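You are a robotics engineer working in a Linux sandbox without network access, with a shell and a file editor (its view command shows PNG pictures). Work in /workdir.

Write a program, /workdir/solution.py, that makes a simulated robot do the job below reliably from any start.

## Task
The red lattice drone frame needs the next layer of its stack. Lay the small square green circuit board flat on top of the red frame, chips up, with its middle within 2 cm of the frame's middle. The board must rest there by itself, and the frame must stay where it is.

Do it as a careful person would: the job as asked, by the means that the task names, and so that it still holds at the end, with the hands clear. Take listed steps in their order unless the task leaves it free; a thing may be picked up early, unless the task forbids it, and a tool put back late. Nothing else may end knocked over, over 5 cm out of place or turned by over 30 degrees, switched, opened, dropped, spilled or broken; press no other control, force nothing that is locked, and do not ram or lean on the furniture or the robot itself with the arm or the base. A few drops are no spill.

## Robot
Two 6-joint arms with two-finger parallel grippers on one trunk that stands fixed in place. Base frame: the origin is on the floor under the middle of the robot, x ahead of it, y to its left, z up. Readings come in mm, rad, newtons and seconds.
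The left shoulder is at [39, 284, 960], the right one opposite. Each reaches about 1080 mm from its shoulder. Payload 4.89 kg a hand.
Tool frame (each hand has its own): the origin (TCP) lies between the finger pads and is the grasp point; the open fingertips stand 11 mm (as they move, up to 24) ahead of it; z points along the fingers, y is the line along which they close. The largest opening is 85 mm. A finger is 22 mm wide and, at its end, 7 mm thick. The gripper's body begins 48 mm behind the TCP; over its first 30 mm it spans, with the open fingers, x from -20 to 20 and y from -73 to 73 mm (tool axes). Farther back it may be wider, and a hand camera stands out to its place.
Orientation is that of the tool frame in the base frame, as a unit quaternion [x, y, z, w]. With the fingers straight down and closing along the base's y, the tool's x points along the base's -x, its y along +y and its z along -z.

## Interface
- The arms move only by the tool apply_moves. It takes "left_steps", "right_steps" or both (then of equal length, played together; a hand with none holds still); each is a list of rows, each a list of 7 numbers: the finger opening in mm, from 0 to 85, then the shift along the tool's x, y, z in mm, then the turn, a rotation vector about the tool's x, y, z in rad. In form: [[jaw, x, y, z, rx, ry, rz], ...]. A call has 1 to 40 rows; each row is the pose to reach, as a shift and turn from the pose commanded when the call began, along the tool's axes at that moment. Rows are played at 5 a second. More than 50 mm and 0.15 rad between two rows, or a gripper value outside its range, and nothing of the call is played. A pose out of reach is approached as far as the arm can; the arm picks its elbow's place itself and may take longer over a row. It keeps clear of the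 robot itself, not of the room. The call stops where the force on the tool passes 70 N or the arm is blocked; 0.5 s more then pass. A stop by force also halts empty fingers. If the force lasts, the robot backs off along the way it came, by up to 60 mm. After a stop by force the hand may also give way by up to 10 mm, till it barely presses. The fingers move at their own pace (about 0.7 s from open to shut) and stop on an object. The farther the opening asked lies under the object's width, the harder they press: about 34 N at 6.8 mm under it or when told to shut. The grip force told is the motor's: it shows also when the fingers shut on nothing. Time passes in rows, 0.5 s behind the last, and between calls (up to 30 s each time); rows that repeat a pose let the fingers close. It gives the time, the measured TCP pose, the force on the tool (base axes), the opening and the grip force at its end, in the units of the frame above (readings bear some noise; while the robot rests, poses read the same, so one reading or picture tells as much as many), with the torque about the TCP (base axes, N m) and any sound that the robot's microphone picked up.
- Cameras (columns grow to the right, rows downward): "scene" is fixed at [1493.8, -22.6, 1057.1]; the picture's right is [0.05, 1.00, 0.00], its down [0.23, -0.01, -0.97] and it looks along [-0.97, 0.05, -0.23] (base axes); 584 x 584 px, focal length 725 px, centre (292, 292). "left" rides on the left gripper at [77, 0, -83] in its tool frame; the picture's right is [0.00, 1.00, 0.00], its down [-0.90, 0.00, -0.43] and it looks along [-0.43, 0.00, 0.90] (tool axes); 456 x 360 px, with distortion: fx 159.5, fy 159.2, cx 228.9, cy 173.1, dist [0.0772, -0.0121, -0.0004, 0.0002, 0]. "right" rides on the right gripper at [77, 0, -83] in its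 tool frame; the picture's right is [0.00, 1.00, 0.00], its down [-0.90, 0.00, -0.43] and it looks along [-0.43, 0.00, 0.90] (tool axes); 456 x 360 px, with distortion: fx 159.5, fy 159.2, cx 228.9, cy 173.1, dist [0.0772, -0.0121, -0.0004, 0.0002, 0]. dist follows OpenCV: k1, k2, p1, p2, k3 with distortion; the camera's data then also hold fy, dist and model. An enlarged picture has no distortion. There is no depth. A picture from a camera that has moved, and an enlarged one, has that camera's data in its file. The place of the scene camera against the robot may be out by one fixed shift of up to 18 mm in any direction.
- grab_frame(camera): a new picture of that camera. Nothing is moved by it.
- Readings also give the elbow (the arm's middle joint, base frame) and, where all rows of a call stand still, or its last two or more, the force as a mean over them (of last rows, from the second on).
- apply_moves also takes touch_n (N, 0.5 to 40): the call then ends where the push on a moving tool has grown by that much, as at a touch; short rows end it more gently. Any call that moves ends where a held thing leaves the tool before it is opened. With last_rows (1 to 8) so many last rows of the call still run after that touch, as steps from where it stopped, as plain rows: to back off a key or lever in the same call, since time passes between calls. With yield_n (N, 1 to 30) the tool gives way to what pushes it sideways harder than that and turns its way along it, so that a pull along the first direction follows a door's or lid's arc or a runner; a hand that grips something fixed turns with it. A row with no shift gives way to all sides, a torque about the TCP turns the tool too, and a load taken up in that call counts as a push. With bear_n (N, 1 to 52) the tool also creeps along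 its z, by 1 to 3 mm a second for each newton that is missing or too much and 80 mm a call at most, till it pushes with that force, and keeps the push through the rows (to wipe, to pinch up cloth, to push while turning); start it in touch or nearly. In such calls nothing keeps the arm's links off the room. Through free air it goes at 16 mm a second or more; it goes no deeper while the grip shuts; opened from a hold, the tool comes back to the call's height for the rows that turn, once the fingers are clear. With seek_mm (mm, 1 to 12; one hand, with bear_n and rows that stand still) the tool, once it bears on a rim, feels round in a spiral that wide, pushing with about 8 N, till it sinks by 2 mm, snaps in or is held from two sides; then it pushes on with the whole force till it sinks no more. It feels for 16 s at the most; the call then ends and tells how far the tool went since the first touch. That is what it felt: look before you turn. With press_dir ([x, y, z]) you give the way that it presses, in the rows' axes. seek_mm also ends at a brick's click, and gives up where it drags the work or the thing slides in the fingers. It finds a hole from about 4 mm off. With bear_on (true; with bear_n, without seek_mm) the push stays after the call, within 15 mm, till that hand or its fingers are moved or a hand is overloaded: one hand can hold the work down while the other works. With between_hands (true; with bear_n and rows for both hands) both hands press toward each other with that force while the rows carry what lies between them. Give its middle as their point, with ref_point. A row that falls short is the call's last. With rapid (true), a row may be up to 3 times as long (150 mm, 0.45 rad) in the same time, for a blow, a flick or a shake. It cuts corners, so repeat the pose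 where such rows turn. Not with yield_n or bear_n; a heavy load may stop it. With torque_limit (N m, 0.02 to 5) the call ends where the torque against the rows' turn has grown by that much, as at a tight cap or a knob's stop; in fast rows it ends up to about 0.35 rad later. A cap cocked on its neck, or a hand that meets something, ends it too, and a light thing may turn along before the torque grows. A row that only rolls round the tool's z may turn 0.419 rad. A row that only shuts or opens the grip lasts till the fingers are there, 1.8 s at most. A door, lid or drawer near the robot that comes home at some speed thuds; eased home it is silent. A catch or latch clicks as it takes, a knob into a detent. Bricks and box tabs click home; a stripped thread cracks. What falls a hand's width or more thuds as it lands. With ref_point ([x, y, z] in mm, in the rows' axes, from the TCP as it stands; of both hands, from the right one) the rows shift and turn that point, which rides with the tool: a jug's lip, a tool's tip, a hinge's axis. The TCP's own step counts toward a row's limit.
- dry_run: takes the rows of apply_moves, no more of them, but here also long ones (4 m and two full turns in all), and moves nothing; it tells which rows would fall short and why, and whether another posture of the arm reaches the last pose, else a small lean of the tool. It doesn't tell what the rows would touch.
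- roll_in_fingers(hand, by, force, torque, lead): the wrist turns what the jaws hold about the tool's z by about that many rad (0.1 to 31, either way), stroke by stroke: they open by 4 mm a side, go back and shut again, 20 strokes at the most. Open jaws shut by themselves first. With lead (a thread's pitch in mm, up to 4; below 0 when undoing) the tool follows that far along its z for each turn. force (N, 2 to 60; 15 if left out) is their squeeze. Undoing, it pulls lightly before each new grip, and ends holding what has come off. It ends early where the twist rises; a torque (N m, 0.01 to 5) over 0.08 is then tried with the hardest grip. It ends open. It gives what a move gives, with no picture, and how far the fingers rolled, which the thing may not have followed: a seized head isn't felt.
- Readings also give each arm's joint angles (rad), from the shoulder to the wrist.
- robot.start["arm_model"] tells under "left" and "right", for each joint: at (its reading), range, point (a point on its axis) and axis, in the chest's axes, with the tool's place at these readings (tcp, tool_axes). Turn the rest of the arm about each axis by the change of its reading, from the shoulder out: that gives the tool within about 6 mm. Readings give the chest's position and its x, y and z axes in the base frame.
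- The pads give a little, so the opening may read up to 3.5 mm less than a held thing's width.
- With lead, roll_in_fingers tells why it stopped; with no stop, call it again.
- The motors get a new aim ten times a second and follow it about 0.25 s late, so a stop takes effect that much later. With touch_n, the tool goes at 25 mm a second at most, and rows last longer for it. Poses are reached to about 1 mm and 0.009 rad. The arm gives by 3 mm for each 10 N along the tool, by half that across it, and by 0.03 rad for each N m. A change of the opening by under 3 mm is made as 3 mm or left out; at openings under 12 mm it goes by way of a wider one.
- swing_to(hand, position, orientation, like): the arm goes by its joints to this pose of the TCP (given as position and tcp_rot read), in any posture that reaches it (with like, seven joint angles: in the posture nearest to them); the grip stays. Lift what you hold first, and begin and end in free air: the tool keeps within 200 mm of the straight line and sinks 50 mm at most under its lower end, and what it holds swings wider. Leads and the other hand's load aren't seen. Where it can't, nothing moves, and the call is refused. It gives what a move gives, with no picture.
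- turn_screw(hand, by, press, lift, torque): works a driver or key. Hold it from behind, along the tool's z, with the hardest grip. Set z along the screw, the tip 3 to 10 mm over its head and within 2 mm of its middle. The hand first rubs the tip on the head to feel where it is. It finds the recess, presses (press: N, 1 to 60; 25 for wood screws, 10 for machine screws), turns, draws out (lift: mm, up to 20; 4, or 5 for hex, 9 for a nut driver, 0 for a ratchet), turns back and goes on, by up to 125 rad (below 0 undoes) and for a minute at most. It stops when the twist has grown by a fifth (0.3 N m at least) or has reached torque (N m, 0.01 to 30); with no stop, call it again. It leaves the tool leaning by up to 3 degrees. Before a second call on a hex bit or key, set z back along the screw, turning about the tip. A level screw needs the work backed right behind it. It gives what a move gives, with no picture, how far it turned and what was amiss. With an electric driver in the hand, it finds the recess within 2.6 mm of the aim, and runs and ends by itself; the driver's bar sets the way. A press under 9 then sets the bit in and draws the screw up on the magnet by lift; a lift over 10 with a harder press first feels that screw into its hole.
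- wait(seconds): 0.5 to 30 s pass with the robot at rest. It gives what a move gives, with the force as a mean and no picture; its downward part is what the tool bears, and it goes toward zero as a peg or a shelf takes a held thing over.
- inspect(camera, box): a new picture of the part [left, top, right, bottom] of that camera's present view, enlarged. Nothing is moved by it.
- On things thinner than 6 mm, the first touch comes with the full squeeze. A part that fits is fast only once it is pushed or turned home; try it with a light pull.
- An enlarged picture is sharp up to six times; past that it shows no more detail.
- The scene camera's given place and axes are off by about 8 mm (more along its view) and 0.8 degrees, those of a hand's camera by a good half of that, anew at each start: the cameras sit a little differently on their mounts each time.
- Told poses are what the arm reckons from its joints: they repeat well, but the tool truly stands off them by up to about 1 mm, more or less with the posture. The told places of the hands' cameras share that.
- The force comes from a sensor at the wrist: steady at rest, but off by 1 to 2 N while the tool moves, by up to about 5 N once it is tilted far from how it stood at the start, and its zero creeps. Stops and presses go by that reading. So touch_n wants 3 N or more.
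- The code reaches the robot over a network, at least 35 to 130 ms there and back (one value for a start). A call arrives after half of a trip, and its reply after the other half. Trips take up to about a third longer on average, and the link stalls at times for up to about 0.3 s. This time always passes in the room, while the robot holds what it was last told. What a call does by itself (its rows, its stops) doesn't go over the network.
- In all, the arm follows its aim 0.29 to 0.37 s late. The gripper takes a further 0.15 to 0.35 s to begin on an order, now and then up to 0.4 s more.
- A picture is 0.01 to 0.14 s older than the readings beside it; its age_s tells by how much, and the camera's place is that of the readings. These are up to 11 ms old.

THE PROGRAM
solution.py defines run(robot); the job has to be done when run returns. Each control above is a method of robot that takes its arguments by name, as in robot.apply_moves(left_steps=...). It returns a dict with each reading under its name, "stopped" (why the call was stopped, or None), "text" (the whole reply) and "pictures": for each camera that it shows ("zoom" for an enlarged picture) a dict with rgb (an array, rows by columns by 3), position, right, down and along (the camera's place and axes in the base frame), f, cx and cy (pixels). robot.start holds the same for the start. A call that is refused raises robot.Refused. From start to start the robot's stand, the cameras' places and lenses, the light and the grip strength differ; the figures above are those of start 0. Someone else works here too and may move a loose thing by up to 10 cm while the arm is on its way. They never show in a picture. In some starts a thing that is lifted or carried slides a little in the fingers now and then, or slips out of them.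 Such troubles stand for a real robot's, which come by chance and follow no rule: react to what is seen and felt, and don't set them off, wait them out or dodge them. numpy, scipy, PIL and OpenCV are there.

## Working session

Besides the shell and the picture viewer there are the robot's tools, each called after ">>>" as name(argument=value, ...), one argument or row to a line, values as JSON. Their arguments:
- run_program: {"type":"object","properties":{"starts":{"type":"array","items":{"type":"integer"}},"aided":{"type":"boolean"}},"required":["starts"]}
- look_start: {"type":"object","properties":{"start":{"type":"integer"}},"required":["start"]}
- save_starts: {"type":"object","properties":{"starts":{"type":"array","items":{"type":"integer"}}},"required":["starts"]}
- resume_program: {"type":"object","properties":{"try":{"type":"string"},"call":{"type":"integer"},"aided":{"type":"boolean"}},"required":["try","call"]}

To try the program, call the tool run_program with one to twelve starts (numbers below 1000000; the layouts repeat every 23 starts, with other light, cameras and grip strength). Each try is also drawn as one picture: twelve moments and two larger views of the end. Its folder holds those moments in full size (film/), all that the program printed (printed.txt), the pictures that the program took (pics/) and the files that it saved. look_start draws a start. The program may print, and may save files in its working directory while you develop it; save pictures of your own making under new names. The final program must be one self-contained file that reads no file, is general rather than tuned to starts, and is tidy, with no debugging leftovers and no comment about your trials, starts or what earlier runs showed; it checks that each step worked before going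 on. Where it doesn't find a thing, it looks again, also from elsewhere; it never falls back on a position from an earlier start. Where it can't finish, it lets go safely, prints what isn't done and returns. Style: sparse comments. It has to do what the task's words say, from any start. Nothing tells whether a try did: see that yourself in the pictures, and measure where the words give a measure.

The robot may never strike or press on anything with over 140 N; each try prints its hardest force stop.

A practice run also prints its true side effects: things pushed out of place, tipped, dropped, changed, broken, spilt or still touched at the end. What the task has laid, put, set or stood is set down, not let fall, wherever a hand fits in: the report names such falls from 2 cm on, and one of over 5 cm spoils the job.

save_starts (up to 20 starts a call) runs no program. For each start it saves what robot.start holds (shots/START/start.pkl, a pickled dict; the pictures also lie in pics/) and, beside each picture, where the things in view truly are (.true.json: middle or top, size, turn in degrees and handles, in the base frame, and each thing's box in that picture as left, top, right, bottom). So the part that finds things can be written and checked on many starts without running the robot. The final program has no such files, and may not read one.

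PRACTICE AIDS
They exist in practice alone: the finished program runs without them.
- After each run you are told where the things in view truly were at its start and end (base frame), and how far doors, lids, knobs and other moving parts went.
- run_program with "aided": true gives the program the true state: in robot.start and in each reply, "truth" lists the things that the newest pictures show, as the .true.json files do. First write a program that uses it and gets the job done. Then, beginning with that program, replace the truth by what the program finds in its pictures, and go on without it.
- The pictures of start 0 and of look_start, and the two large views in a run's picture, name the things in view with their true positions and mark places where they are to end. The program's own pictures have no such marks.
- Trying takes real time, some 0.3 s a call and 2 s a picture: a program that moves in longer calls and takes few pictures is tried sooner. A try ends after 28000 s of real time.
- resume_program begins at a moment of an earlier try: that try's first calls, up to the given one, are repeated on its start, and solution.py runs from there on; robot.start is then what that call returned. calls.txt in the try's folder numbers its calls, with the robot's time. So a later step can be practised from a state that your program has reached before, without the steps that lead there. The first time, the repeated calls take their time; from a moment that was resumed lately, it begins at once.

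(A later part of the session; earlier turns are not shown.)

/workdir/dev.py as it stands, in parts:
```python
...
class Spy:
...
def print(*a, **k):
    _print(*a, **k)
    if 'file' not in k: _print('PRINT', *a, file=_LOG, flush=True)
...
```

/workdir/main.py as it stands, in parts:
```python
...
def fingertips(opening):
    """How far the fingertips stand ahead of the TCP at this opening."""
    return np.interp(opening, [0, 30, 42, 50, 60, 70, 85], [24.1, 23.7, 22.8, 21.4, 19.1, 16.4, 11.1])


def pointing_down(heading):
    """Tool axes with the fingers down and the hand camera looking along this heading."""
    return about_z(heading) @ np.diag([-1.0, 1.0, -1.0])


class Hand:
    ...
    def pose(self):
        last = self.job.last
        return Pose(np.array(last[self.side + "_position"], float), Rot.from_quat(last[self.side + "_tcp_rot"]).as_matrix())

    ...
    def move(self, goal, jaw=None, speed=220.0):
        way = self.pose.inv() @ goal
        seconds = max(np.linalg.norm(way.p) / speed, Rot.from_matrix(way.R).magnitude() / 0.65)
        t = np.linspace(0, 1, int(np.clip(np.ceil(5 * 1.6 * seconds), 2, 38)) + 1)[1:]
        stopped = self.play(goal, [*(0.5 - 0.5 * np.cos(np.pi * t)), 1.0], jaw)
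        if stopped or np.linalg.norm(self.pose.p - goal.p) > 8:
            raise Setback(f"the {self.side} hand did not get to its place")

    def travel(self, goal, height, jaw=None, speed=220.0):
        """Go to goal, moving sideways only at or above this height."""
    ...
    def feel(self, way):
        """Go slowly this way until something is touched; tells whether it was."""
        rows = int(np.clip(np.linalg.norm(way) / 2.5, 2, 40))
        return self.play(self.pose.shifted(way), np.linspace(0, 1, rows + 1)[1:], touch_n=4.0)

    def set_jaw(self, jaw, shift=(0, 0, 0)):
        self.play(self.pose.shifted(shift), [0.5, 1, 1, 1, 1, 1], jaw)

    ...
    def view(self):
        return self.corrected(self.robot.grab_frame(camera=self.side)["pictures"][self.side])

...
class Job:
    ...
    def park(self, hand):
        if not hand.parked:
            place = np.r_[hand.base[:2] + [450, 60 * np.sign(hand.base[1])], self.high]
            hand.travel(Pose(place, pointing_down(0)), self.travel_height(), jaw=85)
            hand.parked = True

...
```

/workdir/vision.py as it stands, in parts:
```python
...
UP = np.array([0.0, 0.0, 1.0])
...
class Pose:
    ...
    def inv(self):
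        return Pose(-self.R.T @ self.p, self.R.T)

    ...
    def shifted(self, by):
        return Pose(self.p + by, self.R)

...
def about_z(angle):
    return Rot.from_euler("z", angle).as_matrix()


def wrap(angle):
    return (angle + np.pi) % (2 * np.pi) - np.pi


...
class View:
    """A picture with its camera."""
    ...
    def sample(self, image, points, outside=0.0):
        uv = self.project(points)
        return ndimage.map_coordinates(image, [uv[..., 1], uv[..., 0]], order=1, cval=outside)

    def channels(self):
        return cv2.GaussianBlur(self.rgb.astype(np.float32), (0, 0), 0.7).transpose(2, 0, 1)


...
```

View /workdir/my/lean.png

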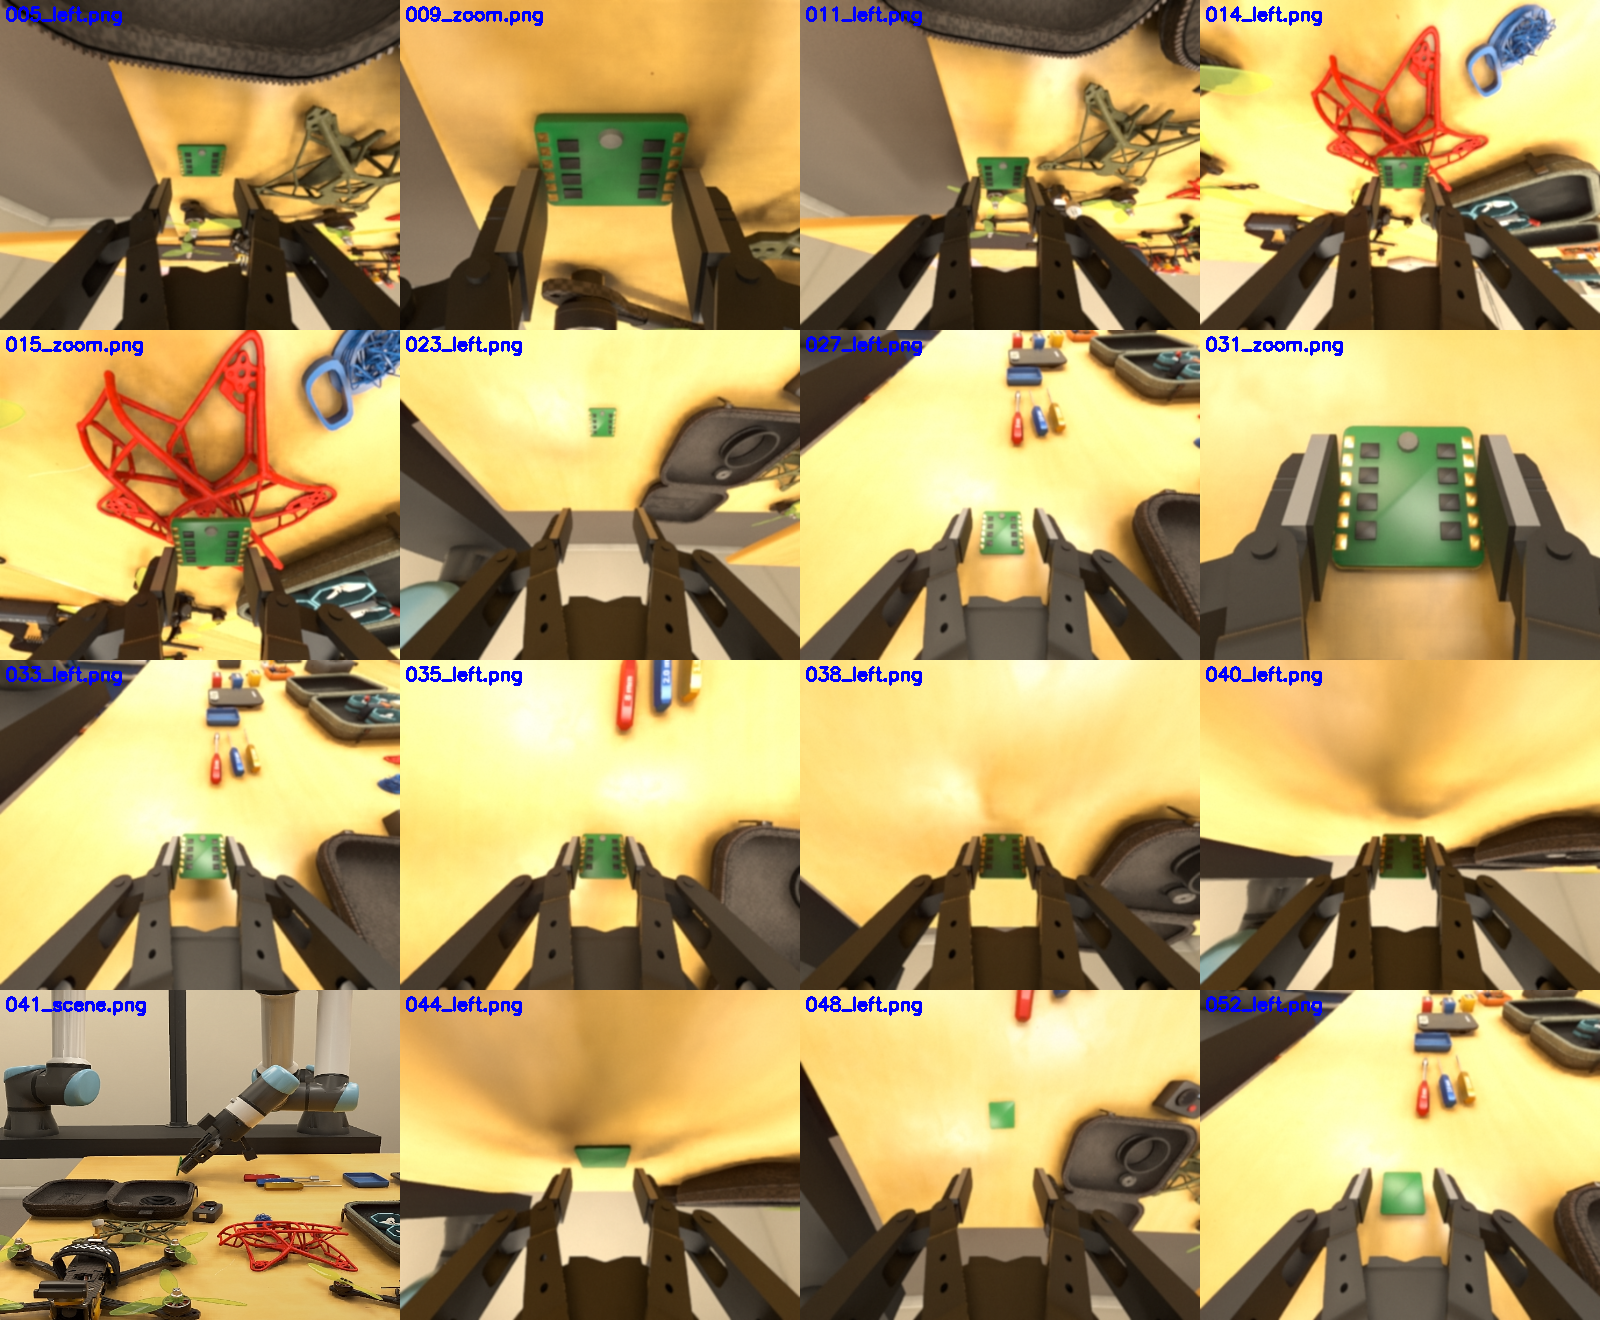

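```bash
cd /workdir && cat > exp.py <<'EOF'

LEAN = -20
def Ry(a): return Rot.from_euler('y', a, degrees=True).as_matrix()
def run(robot):
    spy = Spy(robot)
    job = Job(spy); job.bench = 749.5
    L, h = job.hands
    job.park(L)
    def board():
        c, yaw, tilt, ft = spy.seen['speed controller board']
        return np.array([c[0], c[1], 750.]), np.radians(yaw), tilt, c[2]
    s = board()[0][1] + 200
    ends = [np.array([470, -80 + s, 797.]), np.array([470, 60 + s, 797.])]
    moves = 0
    for rnd in range(6):
        b, yaw, tilt, z = board()
        if min(tilt, 180 - tilt) > 8 or z > 756:
            print('stuck', b, tilt, z); return
        head = 0.5 + wrap(4 * (yaw - 0.5)) / 4
        R = pointing_down(head) @ Ry(LEAN)
        g = Pose(b - R @ [-np.sign(LEAN) * 8, 0, fingertips(52)], R)
        h.travel(g.shifted(15 * UP), 860, jaw=52)
        h.view()
        h.feel(-22 * UP)
        h.set_jaw(35, -(fingertips(42) - fingertips(52) - 0.5) * R[:, 2])
        h.holding = True
        t0 = board()[2]
        grip = h.pose.inv() @ Pose(b, about_z(head))
        try:
            h.move(h.pose.shifted(47 * UP), speed=100)
            while moves < 16:
                h.move(Pose(ends[moves % 2], about_z(head)) @ grip.inv(), speed=160); moves += 1
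                if abs(board()[2] - t0) > 1.5 : print('pivot', moves, board()[2] - t0, board()[3], job.last['time_s']); t0 = board()[2]
            h.move(h.pose.shifted(-20 * UP)); h.feel(-35 * UP); h.holding = False; h.set_jaw(56); h.move(h.pose.shifted(80 * UP))
            return
        except Setback as e:
            h.set_jaw(56); h.move(h.pose.shifted(80 * UP)); h.view()
            print('drop', moves, board(), job.last['time_s'], e)
EOF
cat vision.py main.py dev.py exp.py > solution.py
```

```text
(no output)
```

>>> run_program(
  starts=[1,10,12,13],
  aided=true,
)

```text
start 1: the program ran to its end; ended at 19 s after 11 calls; force stops 0; side effects: speed controller board was let fall 4 cm into its place; picture: runs/011_start1/film.png
truly, at the start (base frame, mm): speed controller board middle [820.0, -100.0, 753.0], turned 0.0 degrees; red printed frame middle [875.0, 221.0, 769.0], turned 0.0 degrees; black case lid middle [653.0, -91.0, 761.0], turned to 180.0 degrees (shut 0.0, open 180.0); hex driver middle [570.0, 331.0, 759.0], turned 88.0 degrees; hex driver middle [535.0, 321.0, 759.0], turned 92.0 degrees; nut driver middle [500.0, 302.0, 759.0], turned 86.0 degrees; rolled wrist strap middle [702.0, 1.0, 762.0], turned -6.0 degrees; black case zip middle [627.0, 121.0, 770.0], slid to 0.0 (shut 0.0, open 98.0); black case middle [675.0, 45.0, 766.0], turned -6.0 degrees; nut tray middle [525.0, 470.0, 758.0], turned 0.0 degrees; lens hood middle [704.0, 54.0, 765.0], turned -6.0 degrees; grey case zip middle [782.0, 335.0, 771.0], slid to -0.0 (shut 0.0, open 143.0); failed print middle [771.0, 220.0, 757.0], turned 0.0 degrees; action camera middle [732.0, 134.0, 762.0], turned -20.0 degrees; olive printed frame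 middle [824.0, 22.0, 762.0], turned 0.0 degrees; propeller nut middle [907.0, -109.0, 787.0], turned 0.0 degrees
truly, at the end (base frame, mm): speed controller board middle [708.0, -69.0, 757.0], turned -10.0 degrees; red printed frame middle [875.0, 221.0, 769.0], turned 0.0 degrees; black case lid middle [653.0, -91.0, 761.0], turned to 180.0 degrees (shut 0.0, open 180.0); rolled wrist strap middle [702.0, 1.0, 762.0], turned -6.0 degrees; black case middle [675.0, 45.0, 766.0], turned -6.0 degrees; lens hood middle [704.0, 54.0, 765.0], turned -6.0 degrees; black case zip middle [627.0, 121.0, 770.0], slid to 0.0 (shut 0.0, open 98.0); olive printed frame middle [824.0, 22.0, 762.0], turned 0.0 degrees; kitchen scale tare button middle [508.0, 553.0, 769.0], slid to -0.0 (shut 0.0, open 2.0); record button middle [735.0, 124.0, 771.0], slid to -0.0 (shut 0.0, open 2.0); nut tray middle [525.0, 470.0, 758.0], turned 0.0 degrees; action camera middle [732.0, 134.0, 762.0], turned -20.0 degrees; kitchen scale middle [570.0, 595.0, 759.0], turned -90.0 degrees; propeller nut middle [907.0, -109.0, 787.0], turned 0.0 degrees; clockwise green propeller middle [917.0, -104.0, 780.0], turned 0.0 degrees; rear right motor middle [907.0, -109.0, 772.0], turned to 0.0 degrees (shut 0.0, open 360.0)
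truly, parts that move: black case lid turns from 0 (shut) to 180 (open) degrees: 180 at the start, 180 to 180 on the way, 180 at the end; black case zip slides from 0 (shut) to 98 (open) mm: 0 at the start, 0 to 0 on the way, 0 at the end; grey case zip slides from 0 (shut) to 143 (open) mm: -0 at the start, -0 to -0 on the way, -0 at the end; kitchen scale tare button slides from 0 (shut) to 2 (open) mm: -0 at the start, -0 to -0 on the way, -0 at the end; rear right motor turns from 0 (shut) to 360 (open) degrees: 0 at the start, 0 to 0 on the way, 0 at the end; rear left motor turns from 0 (shut) to 360 (open) degrees: -0 at the start, -0 to -0 on the way, -0 at the end; front right motor turns from 0 (shut) to 360 (open) degrees: 0 at the start, 0 to 0 on the way, 0 at the end; record button slides from 0 (shut) to 2 (open) mm: -0 at the start, -0 to -0 on the way, -0 at the end
drop 0 (array([708., -69., 750.]), np.float64(-0.17453292519943295), 0, 757.0) 19.1 the board left the fingers
stuck [708. -69. 750.] 0 757.0

start 10: the program ran to its end; ended at 20 s after 11 calls; force stops 0; side effects: speed controller board was let fall 4 cm into its place; picture: runs/011_start10/film.png
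truly, at the start (base frame, mm): speed controller board middle [820.0, -100.0, 753.0], turned 0.0 degrees; red printed frame middle [875.0, 221.0, 769.0], turned 0.0 degrees; grey case zip middle [782.0, 335.0, 771.0], slid to -0.0 (shut 0.0, open 143.0); hex driver middle [570.0, 331.0, 759.0], turned 88.0 degrees; black case lid middle [653.0, -91.0, 761.0], turned to 180.0 degrees (shut 0.0, open 180.0); hex driver middle [535.0, 321.0, 759.0], turned 92.0 degrees; rear right ducted propeller middle [846.0, 381.0, 780.0], turned to 0.0 degrees (shut 0.0, open 360.0); failed print middle [771.0, 220.0, 757.0], turned 0.0 degrees; nut driver middle [500.0, 302.0, 759.0], turned 86.0 degrees; rear left ducted propeller middle [847.0, 460.0, 780.0], turned to 0.0 degrees (shut 0.0, open 360.0); black case zip middle [627.0, 121.0, 770.0], slid to 0.0 (shut 0.0, open 98.0); record button middle [735.0, 124.0, 771.0], slid to -0.0 (shut 0.0, open 2.0); ducted mini drone middle [869.0, 420.0, 783.0], turned -1.0 degrees; action camera middle [732.0, 134.0, 762.0], turned -20.0 degrees; nut tray middle [525.0, 470.0, 758.0], turned 0.0 degrees; grey case middle [853.0, 428.0, 767.0], turned 1.0 degrees
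truly, at the end (base frame, mm): speed controller board middle [690.0, -62.0, 757.0], turned -25.0 degrees; red printed frame middle [875.0, 221.0, 769.0], turned 0.0 degrees; black case lid middle [653.0, -91.0, 761.0], turned to 180.0 degrees (shut 0.0, open 180.0); rolled wrist strap middle [702.0, 1.0, 762.0], turned -6.0 degrees; black case middle [675.0, 45.0, 766.0], turned -6.0 degrees; lens hood middle [704.0, 54.0, 765.0], turned -6.0 degrees; black case zip middle [627.0, 121.0, 770.0], slid to 0.0 (shut 0.0, open 98.0); record button middle [735.0, 124.0, 771.0], slid to -0.0 (shut 0.0, open 2.0); olive printed frame middle [824.0, 22.0, 762.0], turned 0.0 degrees; action camera middle [732.0, 134.0, 762.0], turned -20.0 degrees; kitchen scale tare button middle [508.0, 553.0, 769.0], slid to -0.0 (shut 0.0, open 2.0); nut tray middle [525.0, 470.0, 758.0], turned 0.0 degrees; kitchen scale middle [570.0, 595.0, 759.0], turned -90.0 degrees; propeller nut middle [907.0, -109.0, 787.0], turned 0.0 degrees; clockwise green propeller middle [917.0, -104.0, 780.0], turned 0.0 degrees; rear right motor middle [907.0, -109.0, 772.0], turned to 0.0 degrees (shut 0.0, open 360.0)
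truly, parts that move: grey case zip slides from 0 (shut) to 143 (open) mm: -0 at the start, -0 to -0 on the way, -0 at the end; black case lid turns from 0 (shut) to 180 (open) degrees: 180 at the start, 180 to 180 on the way, 180 at the end; rear right ducted propeller turns from 0 (shut) to 360 (open) degrees: 0 at the start, 0 to 0 on the way, 0 at the end; rear left ducted propeller turns from 0 (shut) to 360 (open) degrees: 0 at the start, 0 to 0 on the way, 0 at the end; black case zip slides from 0 (shut) to 98 (open) mm: 0 at the start, 0 to 0 on the way, 0 at the end; record button slides from 0 (shut) to 2 (open) mm: -0 at the start, -0 to -0 on the way, -0 at the end; kitchen scale tare button slides from 0 (shut) to 2 (open) mm: -0 at the start, -0 to -0 on the way, -0 at the end; rear right motor turns from 0 (shut) to 360 (open) degrees: 0 at the start, 0 to 0 on the way, 0 at the end
drop 0 (array([690., -62., 750.]), np.float64(-0.4363323129985824), 0, 757.0) 20.3 the board left the fingers
stuck [690. -62. 750.] 0 757.0

start 12: the program ran to its end; ended at 117 s after 72 calls; force stops 0; side effects: speed controller board was let fall 5 cm into its place; picture: runs/011_start12/film.png
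truly, at the start (base frame, mm): speed controller board middle [820.0, -200.0, 753.0], turned 0.0 degrees; red printed frame middle [875.0, 121.0, 769.0], turned 0.0 degrees; black case lid middle [653.0, -191.0, 761.0], turned to 180.0 degrees (shut 0.0, open 180.0); rolled wrist strap middle [702.0, -99.0, 762.0], turned -6.0 degrees; hex driver middle [570.0, 231.0, 759.0], turned 88.0 degrees; black case middle [675.0, -55.0, 766.0], turned -6.0 degrees; nut tray middle [525.0, 370.0, 758.0], turned 0.0 degrees; hex driver middle [535.0, 221.0, 759.0], turned 92.0 degrees; grey case zip middle [782.0, 235.0, 771.0], slid to -0.0 (shut 0.0, open 143.0); lens hood middle [704.0, -46.0, 765.0], turned -6.0 degrees; nut driver middle [500.0, 202.0, 759.0], turned 86.0 degrees; kitchen scale tare button middle [508.0, 453.0, 769.0], slid to -0.0 (shut 0.0, open 2.0); black case zip middle [627.0, 21.0, 770.0], slid to 0.0 (shut 0.0, open 98.0); kitchen scale middle [570.0, 495.0, 759.0], turned -90.0 degrees; rear right ducted propeller middle [846.0, 281.0, 780.0], turned to 0.0 degrees (shut 0.0, open 360.0); rear left ducted propeller middle [847.0, 360.0, 780.0], turned to 0.0 degrees (shut 0.0, open 360.0)
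truly, at the end (base frame, mm): speed controller board middle [479.0, -40.0, 753.0], turned 14.0 degrees; red printed frame middle [875.0, 121.0, 769.0], turned 0.0 degrees; black case zip middle [627.0, 21.0, 770.0], slid to 0.0 (shut 0.0, open 98.0); nut driver middle [500.0, 202.0, 759.0], turned 86.0 degrees; black case middle [675.0, -55.0, 766.0], turned -6.0 degrees; hex driver middle [535.0, 221.0, 759.0], turned 92.0 degrees; kitchen scale tare button middle [508.0, 453.0, 769.0], slid to -0.0 (shut 0.0, open 2.0); hex driver middle [570.0, 231.0, 759.0], turned 88.0 degrees; kitchen scale middle [570.0, 495.0, 759.0], turned -90.0 degrees; lens hood middle [704.0, -46.0, 765.0], turned -6.0 degrees; rolled wrist strap middle [702.0, -99.0, 762.0], turned -6.0 degrees; nut tray middle [525.0, 370.0, 758.0], turned 0.0 degrees; black case lid middle [653.0, -191.0, 761.0], turned to 180.0 degrees (shut 0.0, open 180.0); record button middle [735.0, 24.0, 771.0], slid to -0.0 (shut 0.0, open 2.0); action camera middle [732.0, 34.0, 762.0], turned -20.0 degrees; flight battery middle [525.0, 650.0, 765.0], turned 90.0 degrees
truly, parts that move: black case lid turns from 0 (shut) to 180 (open) degrees: 180 at the start, 180 to 180 on the way, 180 at the end; grey case zip slides from 0 (shut) to 143 (open) mm: -0 at the start, -0 to -0 on the way, -0 at the end; kitchen scale tare button slides from 0 (shut) to 2 (open) mm: -0 at the start, -0 to -0 on the way, -0 at the end; black case zip slides from 0 (shut) to 98 (open) mm: 0 at the start, 0 to 0 on the way, 0 at the end; rear right ducted propeller turns from 0 (shut) to 360 (open) degrees: 0 at the start, 0 to 0 on the way, 0 at the end; rear left ducted propeller turns from 0 (shut) to 360 (open) degrees: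 0 at the start, 0 to 0 on the way, 0 at the end; rear right motor turns from 0 (shut) to 360 (open) degrees: 0 at the start, 0 to 0 on the way, 0 at the end; rear left motor turns from 0 (shut) to 360 (open) degrees: -0 at the start, -0 to -0 on the way, -0 at the end
drop 0 (array([ 526., -107.,  750.]), np.float64(-0.17453292519943295), 0, 753.0) 20.3 the board left the fingers
drop 3 (array([472., -75., 750.]), np.float64(-0.19198621771937624), 0, 753.0) 40.1 the board left the fingers
drop 5 (array([493.,  14., 750.]), np.float64(-0.4014257279586958), 0, 753.0) 58.4 the board left the fingers
pivot 6 3 801.0 71.6
drop 10 (array([477.,  53., 750.]), np.float64(0.3839724354387525), 0, 753.0) 85.8 the board left the fingers
drop 10 (array([490., -83., 750.]), np.float64(-0.8552113334772214), 0, 753.0) 101.6 the board left the fingers
drop 11 (array([479., -40., 750.]), np.float64(0.24434609527920614), 0, 753.0) 116.7 the board left the fingers

start 13: the program ran to its end; ended at 19 s after 11 calls; force stops 0; side effects: speed controller board was let fall 4 cm into its place; picture: runs/011_start13/film.png
truly, at the start (base frame, mm): speed controller board middle [820.0, -100.0, 753.0], turned 0.0 degrees; red printed frame middle [875.0, 221.0, 769.0], turned 0.0 degrees; hex driver middle [570.0, 331.0, 759.0], turned 88.0 degrees; hex driver middle [535.0, 321.0, 759.0], turned 92.0 degrees; nut driver middle [500.0, 302.0, 759.0], turned 86.0 degrees; black case lid middle [653.0, -91.0, 761.0], turned to 180.0 degrees (shut 0.0, open 180.0); nut tray middle [525.0, 470.0, 758.0], turned 0.0 degrees; black case zip middle [627.0, 121.0, 770.0], slid to 0.0 (shut 0.0, open 98.0); grey case zip middle [782.0, 335.0, 771.0], slid to -0.0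 (shut 0.0, open 143.0); rolled wrist strap middle [702.0, 1.0, 762.0], turned -6.0 degrees; failed print middle [771.0, 220.0, 757.0], turned 0.0 degrees; black case middle [675.0, 45.0, 766.0], turned -6.0 degrees; kitchen scale tare button middle [508.0, 553.0, 769.0], slid to -0.0 (shut 0.0, open 2.0); record button middle [735.0, 124.0, 771.0], slid to -0.0 (shut 0.0, open 2.0); action camera middle [732.0, 134.0, 762.0], turned -20.0 degrees; lens hood middle [704.0, 54.0, 765.0], turned -6.0 degrees
truly, at the end (base frame, mm): speed controller board middle [710.0, -73.0, 757.0], turned 1.0 degrees; red printed frame middle [875.0, 221.0, 769.0], turned 0.0 degrees; black case lid middle [653.0, -91.0, 761.0], turned to 180.0 degrees (shut 0.0, open 180.0); rolled wrist strap middle [702.0, 1.0, 762.0], turned -6.0 degrees; black case middle [675.0, 45.0, 766.0], turned -6.0 degrees; lens hood middle [704.0, 54.0, 765.0], turned -6.0 degrees; olive printed frame middle [824.0, 22.0, 762.0], turned 0.0 degrees; black case zip middle [627.0, 121.0, 770.0], slid to 0.0 (shut 0.0, open 98.0); record button middle [735.0, 124.0, 771.0], slid to -0.0 (shut 0.0, open 2.0); action camera middle [732.0, 134.0, 762.0], turned -20.0 degrees; kitchen scale tare button middle [508.0, 553.0, 769.0], slid to -0.0 (shut 0.0, open 2.0); propeller nut middle [907.0, -109.0, 787.0], turned 0.0 degrees; clockwise green propeller middle [917.0, -104.0, 780.0], turned 0.0 degrees; nut tray middle [525.0, 470.0, 758.0], turned 0.0 degrees; rear right motor middle [907.0, -109.0, 772.0], turned to 0.0 degrees (shut 0.0, open 360.0); kitchen scale middle [570.0, 595.0, 759.0], turned -90.0 degrees
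truly, parts that move: black case lid turns from 0 (shut) to 180 (open) degrees: 180 at the start, 180 to 180 on the way, 180 at the end; black case zip slides from 0 (shut) to 98 (open) mm: 0 at the start, 0 to 0 on the way, 0 at the end; grey case zip slides from 0 (shut) to 143 (open) mm: -0 at the start, -0 to -0 on the way, -0 at the end; kitchen scale tare button slides from 0 (shut) to 2 (open) mm: -0 at the start, -0 to -0 on the way, -0 at the end; record button slides from 0 (shut) to 2 (open) mm: -0 at the start, -0 to -0 on the way, -0 at the end; rear right motor turns from 0 (shut) to 360 (open) degrees: 0 at the start, 0 to 0 on the way, 0 at the end; rear left motor turns from 0 (shut) to 360 (open) degrees: -0 at the start, -0 to -0 on the way, -0 at the end; front right motor turns from 0 (shut) to 360 (open) degrees: 0 at the start, 0 to 0 on the way, 0 at the end
drop 0 (array([710., -73., 750.]), np.float64(0.017453292519943295), 0, 757.0) 19.2 the board left the fingers
stuck [710. -73. 750.] 0 757.0
```

```bash
cd /workdir && python - <<'EOF'
import pickle
r=pickle.load(open('runs/009_start13/rec.pkl','rb'))
print([l for l in r[-1][2]['text'].splitlines() if 'reach' in l])
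EOF
cat vision.py main.py > /tmp/t/S.py; cd /tmp/t && cat > bare.py <<'EOF'
import pickle,numpy as np,cv2
import S
from scipy import ndimage
rows=[]
grid=np.stack(np.meshgrid(np.arange(200,1100,5.),np.arange(-600,600,5.),[750.]),-1)[:,:,0]
for n in range(40):
    s=pickle.load(open(f'/workdir/shots/{n}/start.pkl','rb'))
    out=[]
    for side in ('left','right'):
        v=S.View(s['pictures'][side])
        r,g,b=v.channels()
        def col(p): return np.array([v.sample(c,np.array([p],float),np.nan)[0] for c in (r,g,b)])
        out.append((col((470,60,750)).round(),col((450,-330,750)).round(),col((600,-400,750)).round()))
    print(n,*out[0][:1],'|',*out[1])
EOF
python bare.py
```

```text
0 [254. 232. 121.] | [255. 215. 113.] [86. 70. 51.] [102.  86.  66.]
1 [255. 209. 112.] | [255. 209. 118.] [nan nan nan] [102.  86.  70.]
2 [255. 207. 113.] | [nan nan nan] [91. 70. 47.] [60. 53. 41.]
3 [255. 239. 162.] | [nan nan nan] [nan nan nan] [106.  89.  71.]
4 [255. 255. 169.] | [205. 172. 103.] [79. 64. 51.] [86. 71. 57.]
5 [nan nan nan] | [231. 192. 104.] [91. 77. 62.] [87. 75. 60.]
6 [nan nan nan] | [nan nan nan] [68. 53. 37.] [83. 67. 51.]
7 [nan nan nan] | [234. 205. 130.] [87. 75. 66.] [93. 83. 73.]
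8 [255. 216. 125.] | [nan nan nan] [nan nan nan] [157. 133. 107.]
9 [nan nan nan] | [nan nan nan] [69. 56. 41.] [95. 79. 62.]
10 [nan nan nan] | [214. 180. 109.] [76. 62. 50.] [82. 70. 58.]
11 [nan nan nan] | [236. 176.  95.] [88. 68. 53.] [89. 70. 54.]
12 [243. 183.  97.] | [217. 169.  79.] [80. 67. 52.] [91. 77. 61.]
13 [232. 201. 123.] | [249. 208. 122.] [108.  88.  70.] [111.  90.  73.]
14 [248. 205. 125.] | [214. 177. 108.] [82. 70. 60.] [88. 76. 65.]
15 [250. 214. 124.] | [nan nan nan] [nan nan nan] [129. 110.  93.]
16 [nan nan nan] | [231. 179.  95.] [89. 72. 56.] [94. 77. 62.]
17 [nan nan nan] | [nan nan nan] [nan nan nan] [108.  93.  76.]
18 [243. 201. 116.] | [255. 219. 118.] [102.  88.  71.] [104.  91.  74.]
19 [211. 194. 131.] | [255. 226. 144.] [92. 79. 64.] [108.  93.  77.]
20 [255. 218. 136.] | [255. 243. 145.] [88. 67. 51.] [111.  87.  69.]
21 [nan nan nan] | [nan nan nan] [nan nan nan] [140. 116.  93.]
22 [252. 204. 128.] | [215. 170.  93.] [82. 67. 54.] [84. 69. 56.]
23 [255. 212. 122.] | [254. 226. 125.] [118.  89.  69.] [127.  98.  77.]
24 [227. 184.  97.] | [228. 181. 102.] [84. 70. 56.] [91. 76. 61.]
25 [254. 247. 184.] | [nan nan nan] [74. 63. 50.] [89. 77. 63.]
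26 [204. 160.  80.] | [229. 181.  93.] [70. 56. 40.] [88. 74. 58.]
27 [254. 218. 116.] | [240. 190. 102.] [98. 80. 62.] [107.  89.  70.]
28 [255. 226. 165.] | [nan nan nan] [109.  78.  48.] [51. 45. 40.]
29 [255. 223. 145.] | [nan nan nan] [76. 60. 46.] [102.  84.  68.]
30 [nan nan nan] | [255. 233. 137.] [115.  91.  70.] [121.  95.  74.]
31 [252. 219. 146.] | [249. 208. 124.] [101.  83.  67.] [103.  86.  70.]
32 [204. 155.  81.] | [nan nan nan] [nan nan nan] [102.  85.  66.]
33 [nan nan nan] | [nan nan nan] [nan nan nan] [93. 79. 65.]
34 [242. 205. 121.] | [255. 236. 140.] [95. 79. 60.] [115.  98.  78.]
35 [212. 181. 131.] | [210. 174. 109.] [81. 71. 59.] [88. 77. 65.]
36 [254. 206. 110.] | [255. 224. 126.] [nan nan nan] [104.  88.  74.]
37 [nan nan nan] | [254. 190.  97.] [95. 74. 57.] [104.  82.  65.]
38 [254. 234. 133.] | [234. 193. 101.] [74. 60. 44.] [94. 79. 61.]
39 [223. 197. 145.] | [202. 163.  95.] [75. 65. 54.] [80. 69. 58.]Traceback (most recent call last):
  File "<stdin>", line 2, in <module>
FileNotFoundError: [Errno 2] No such file or directory: 'runs/009_start13/rec.pkl'
```

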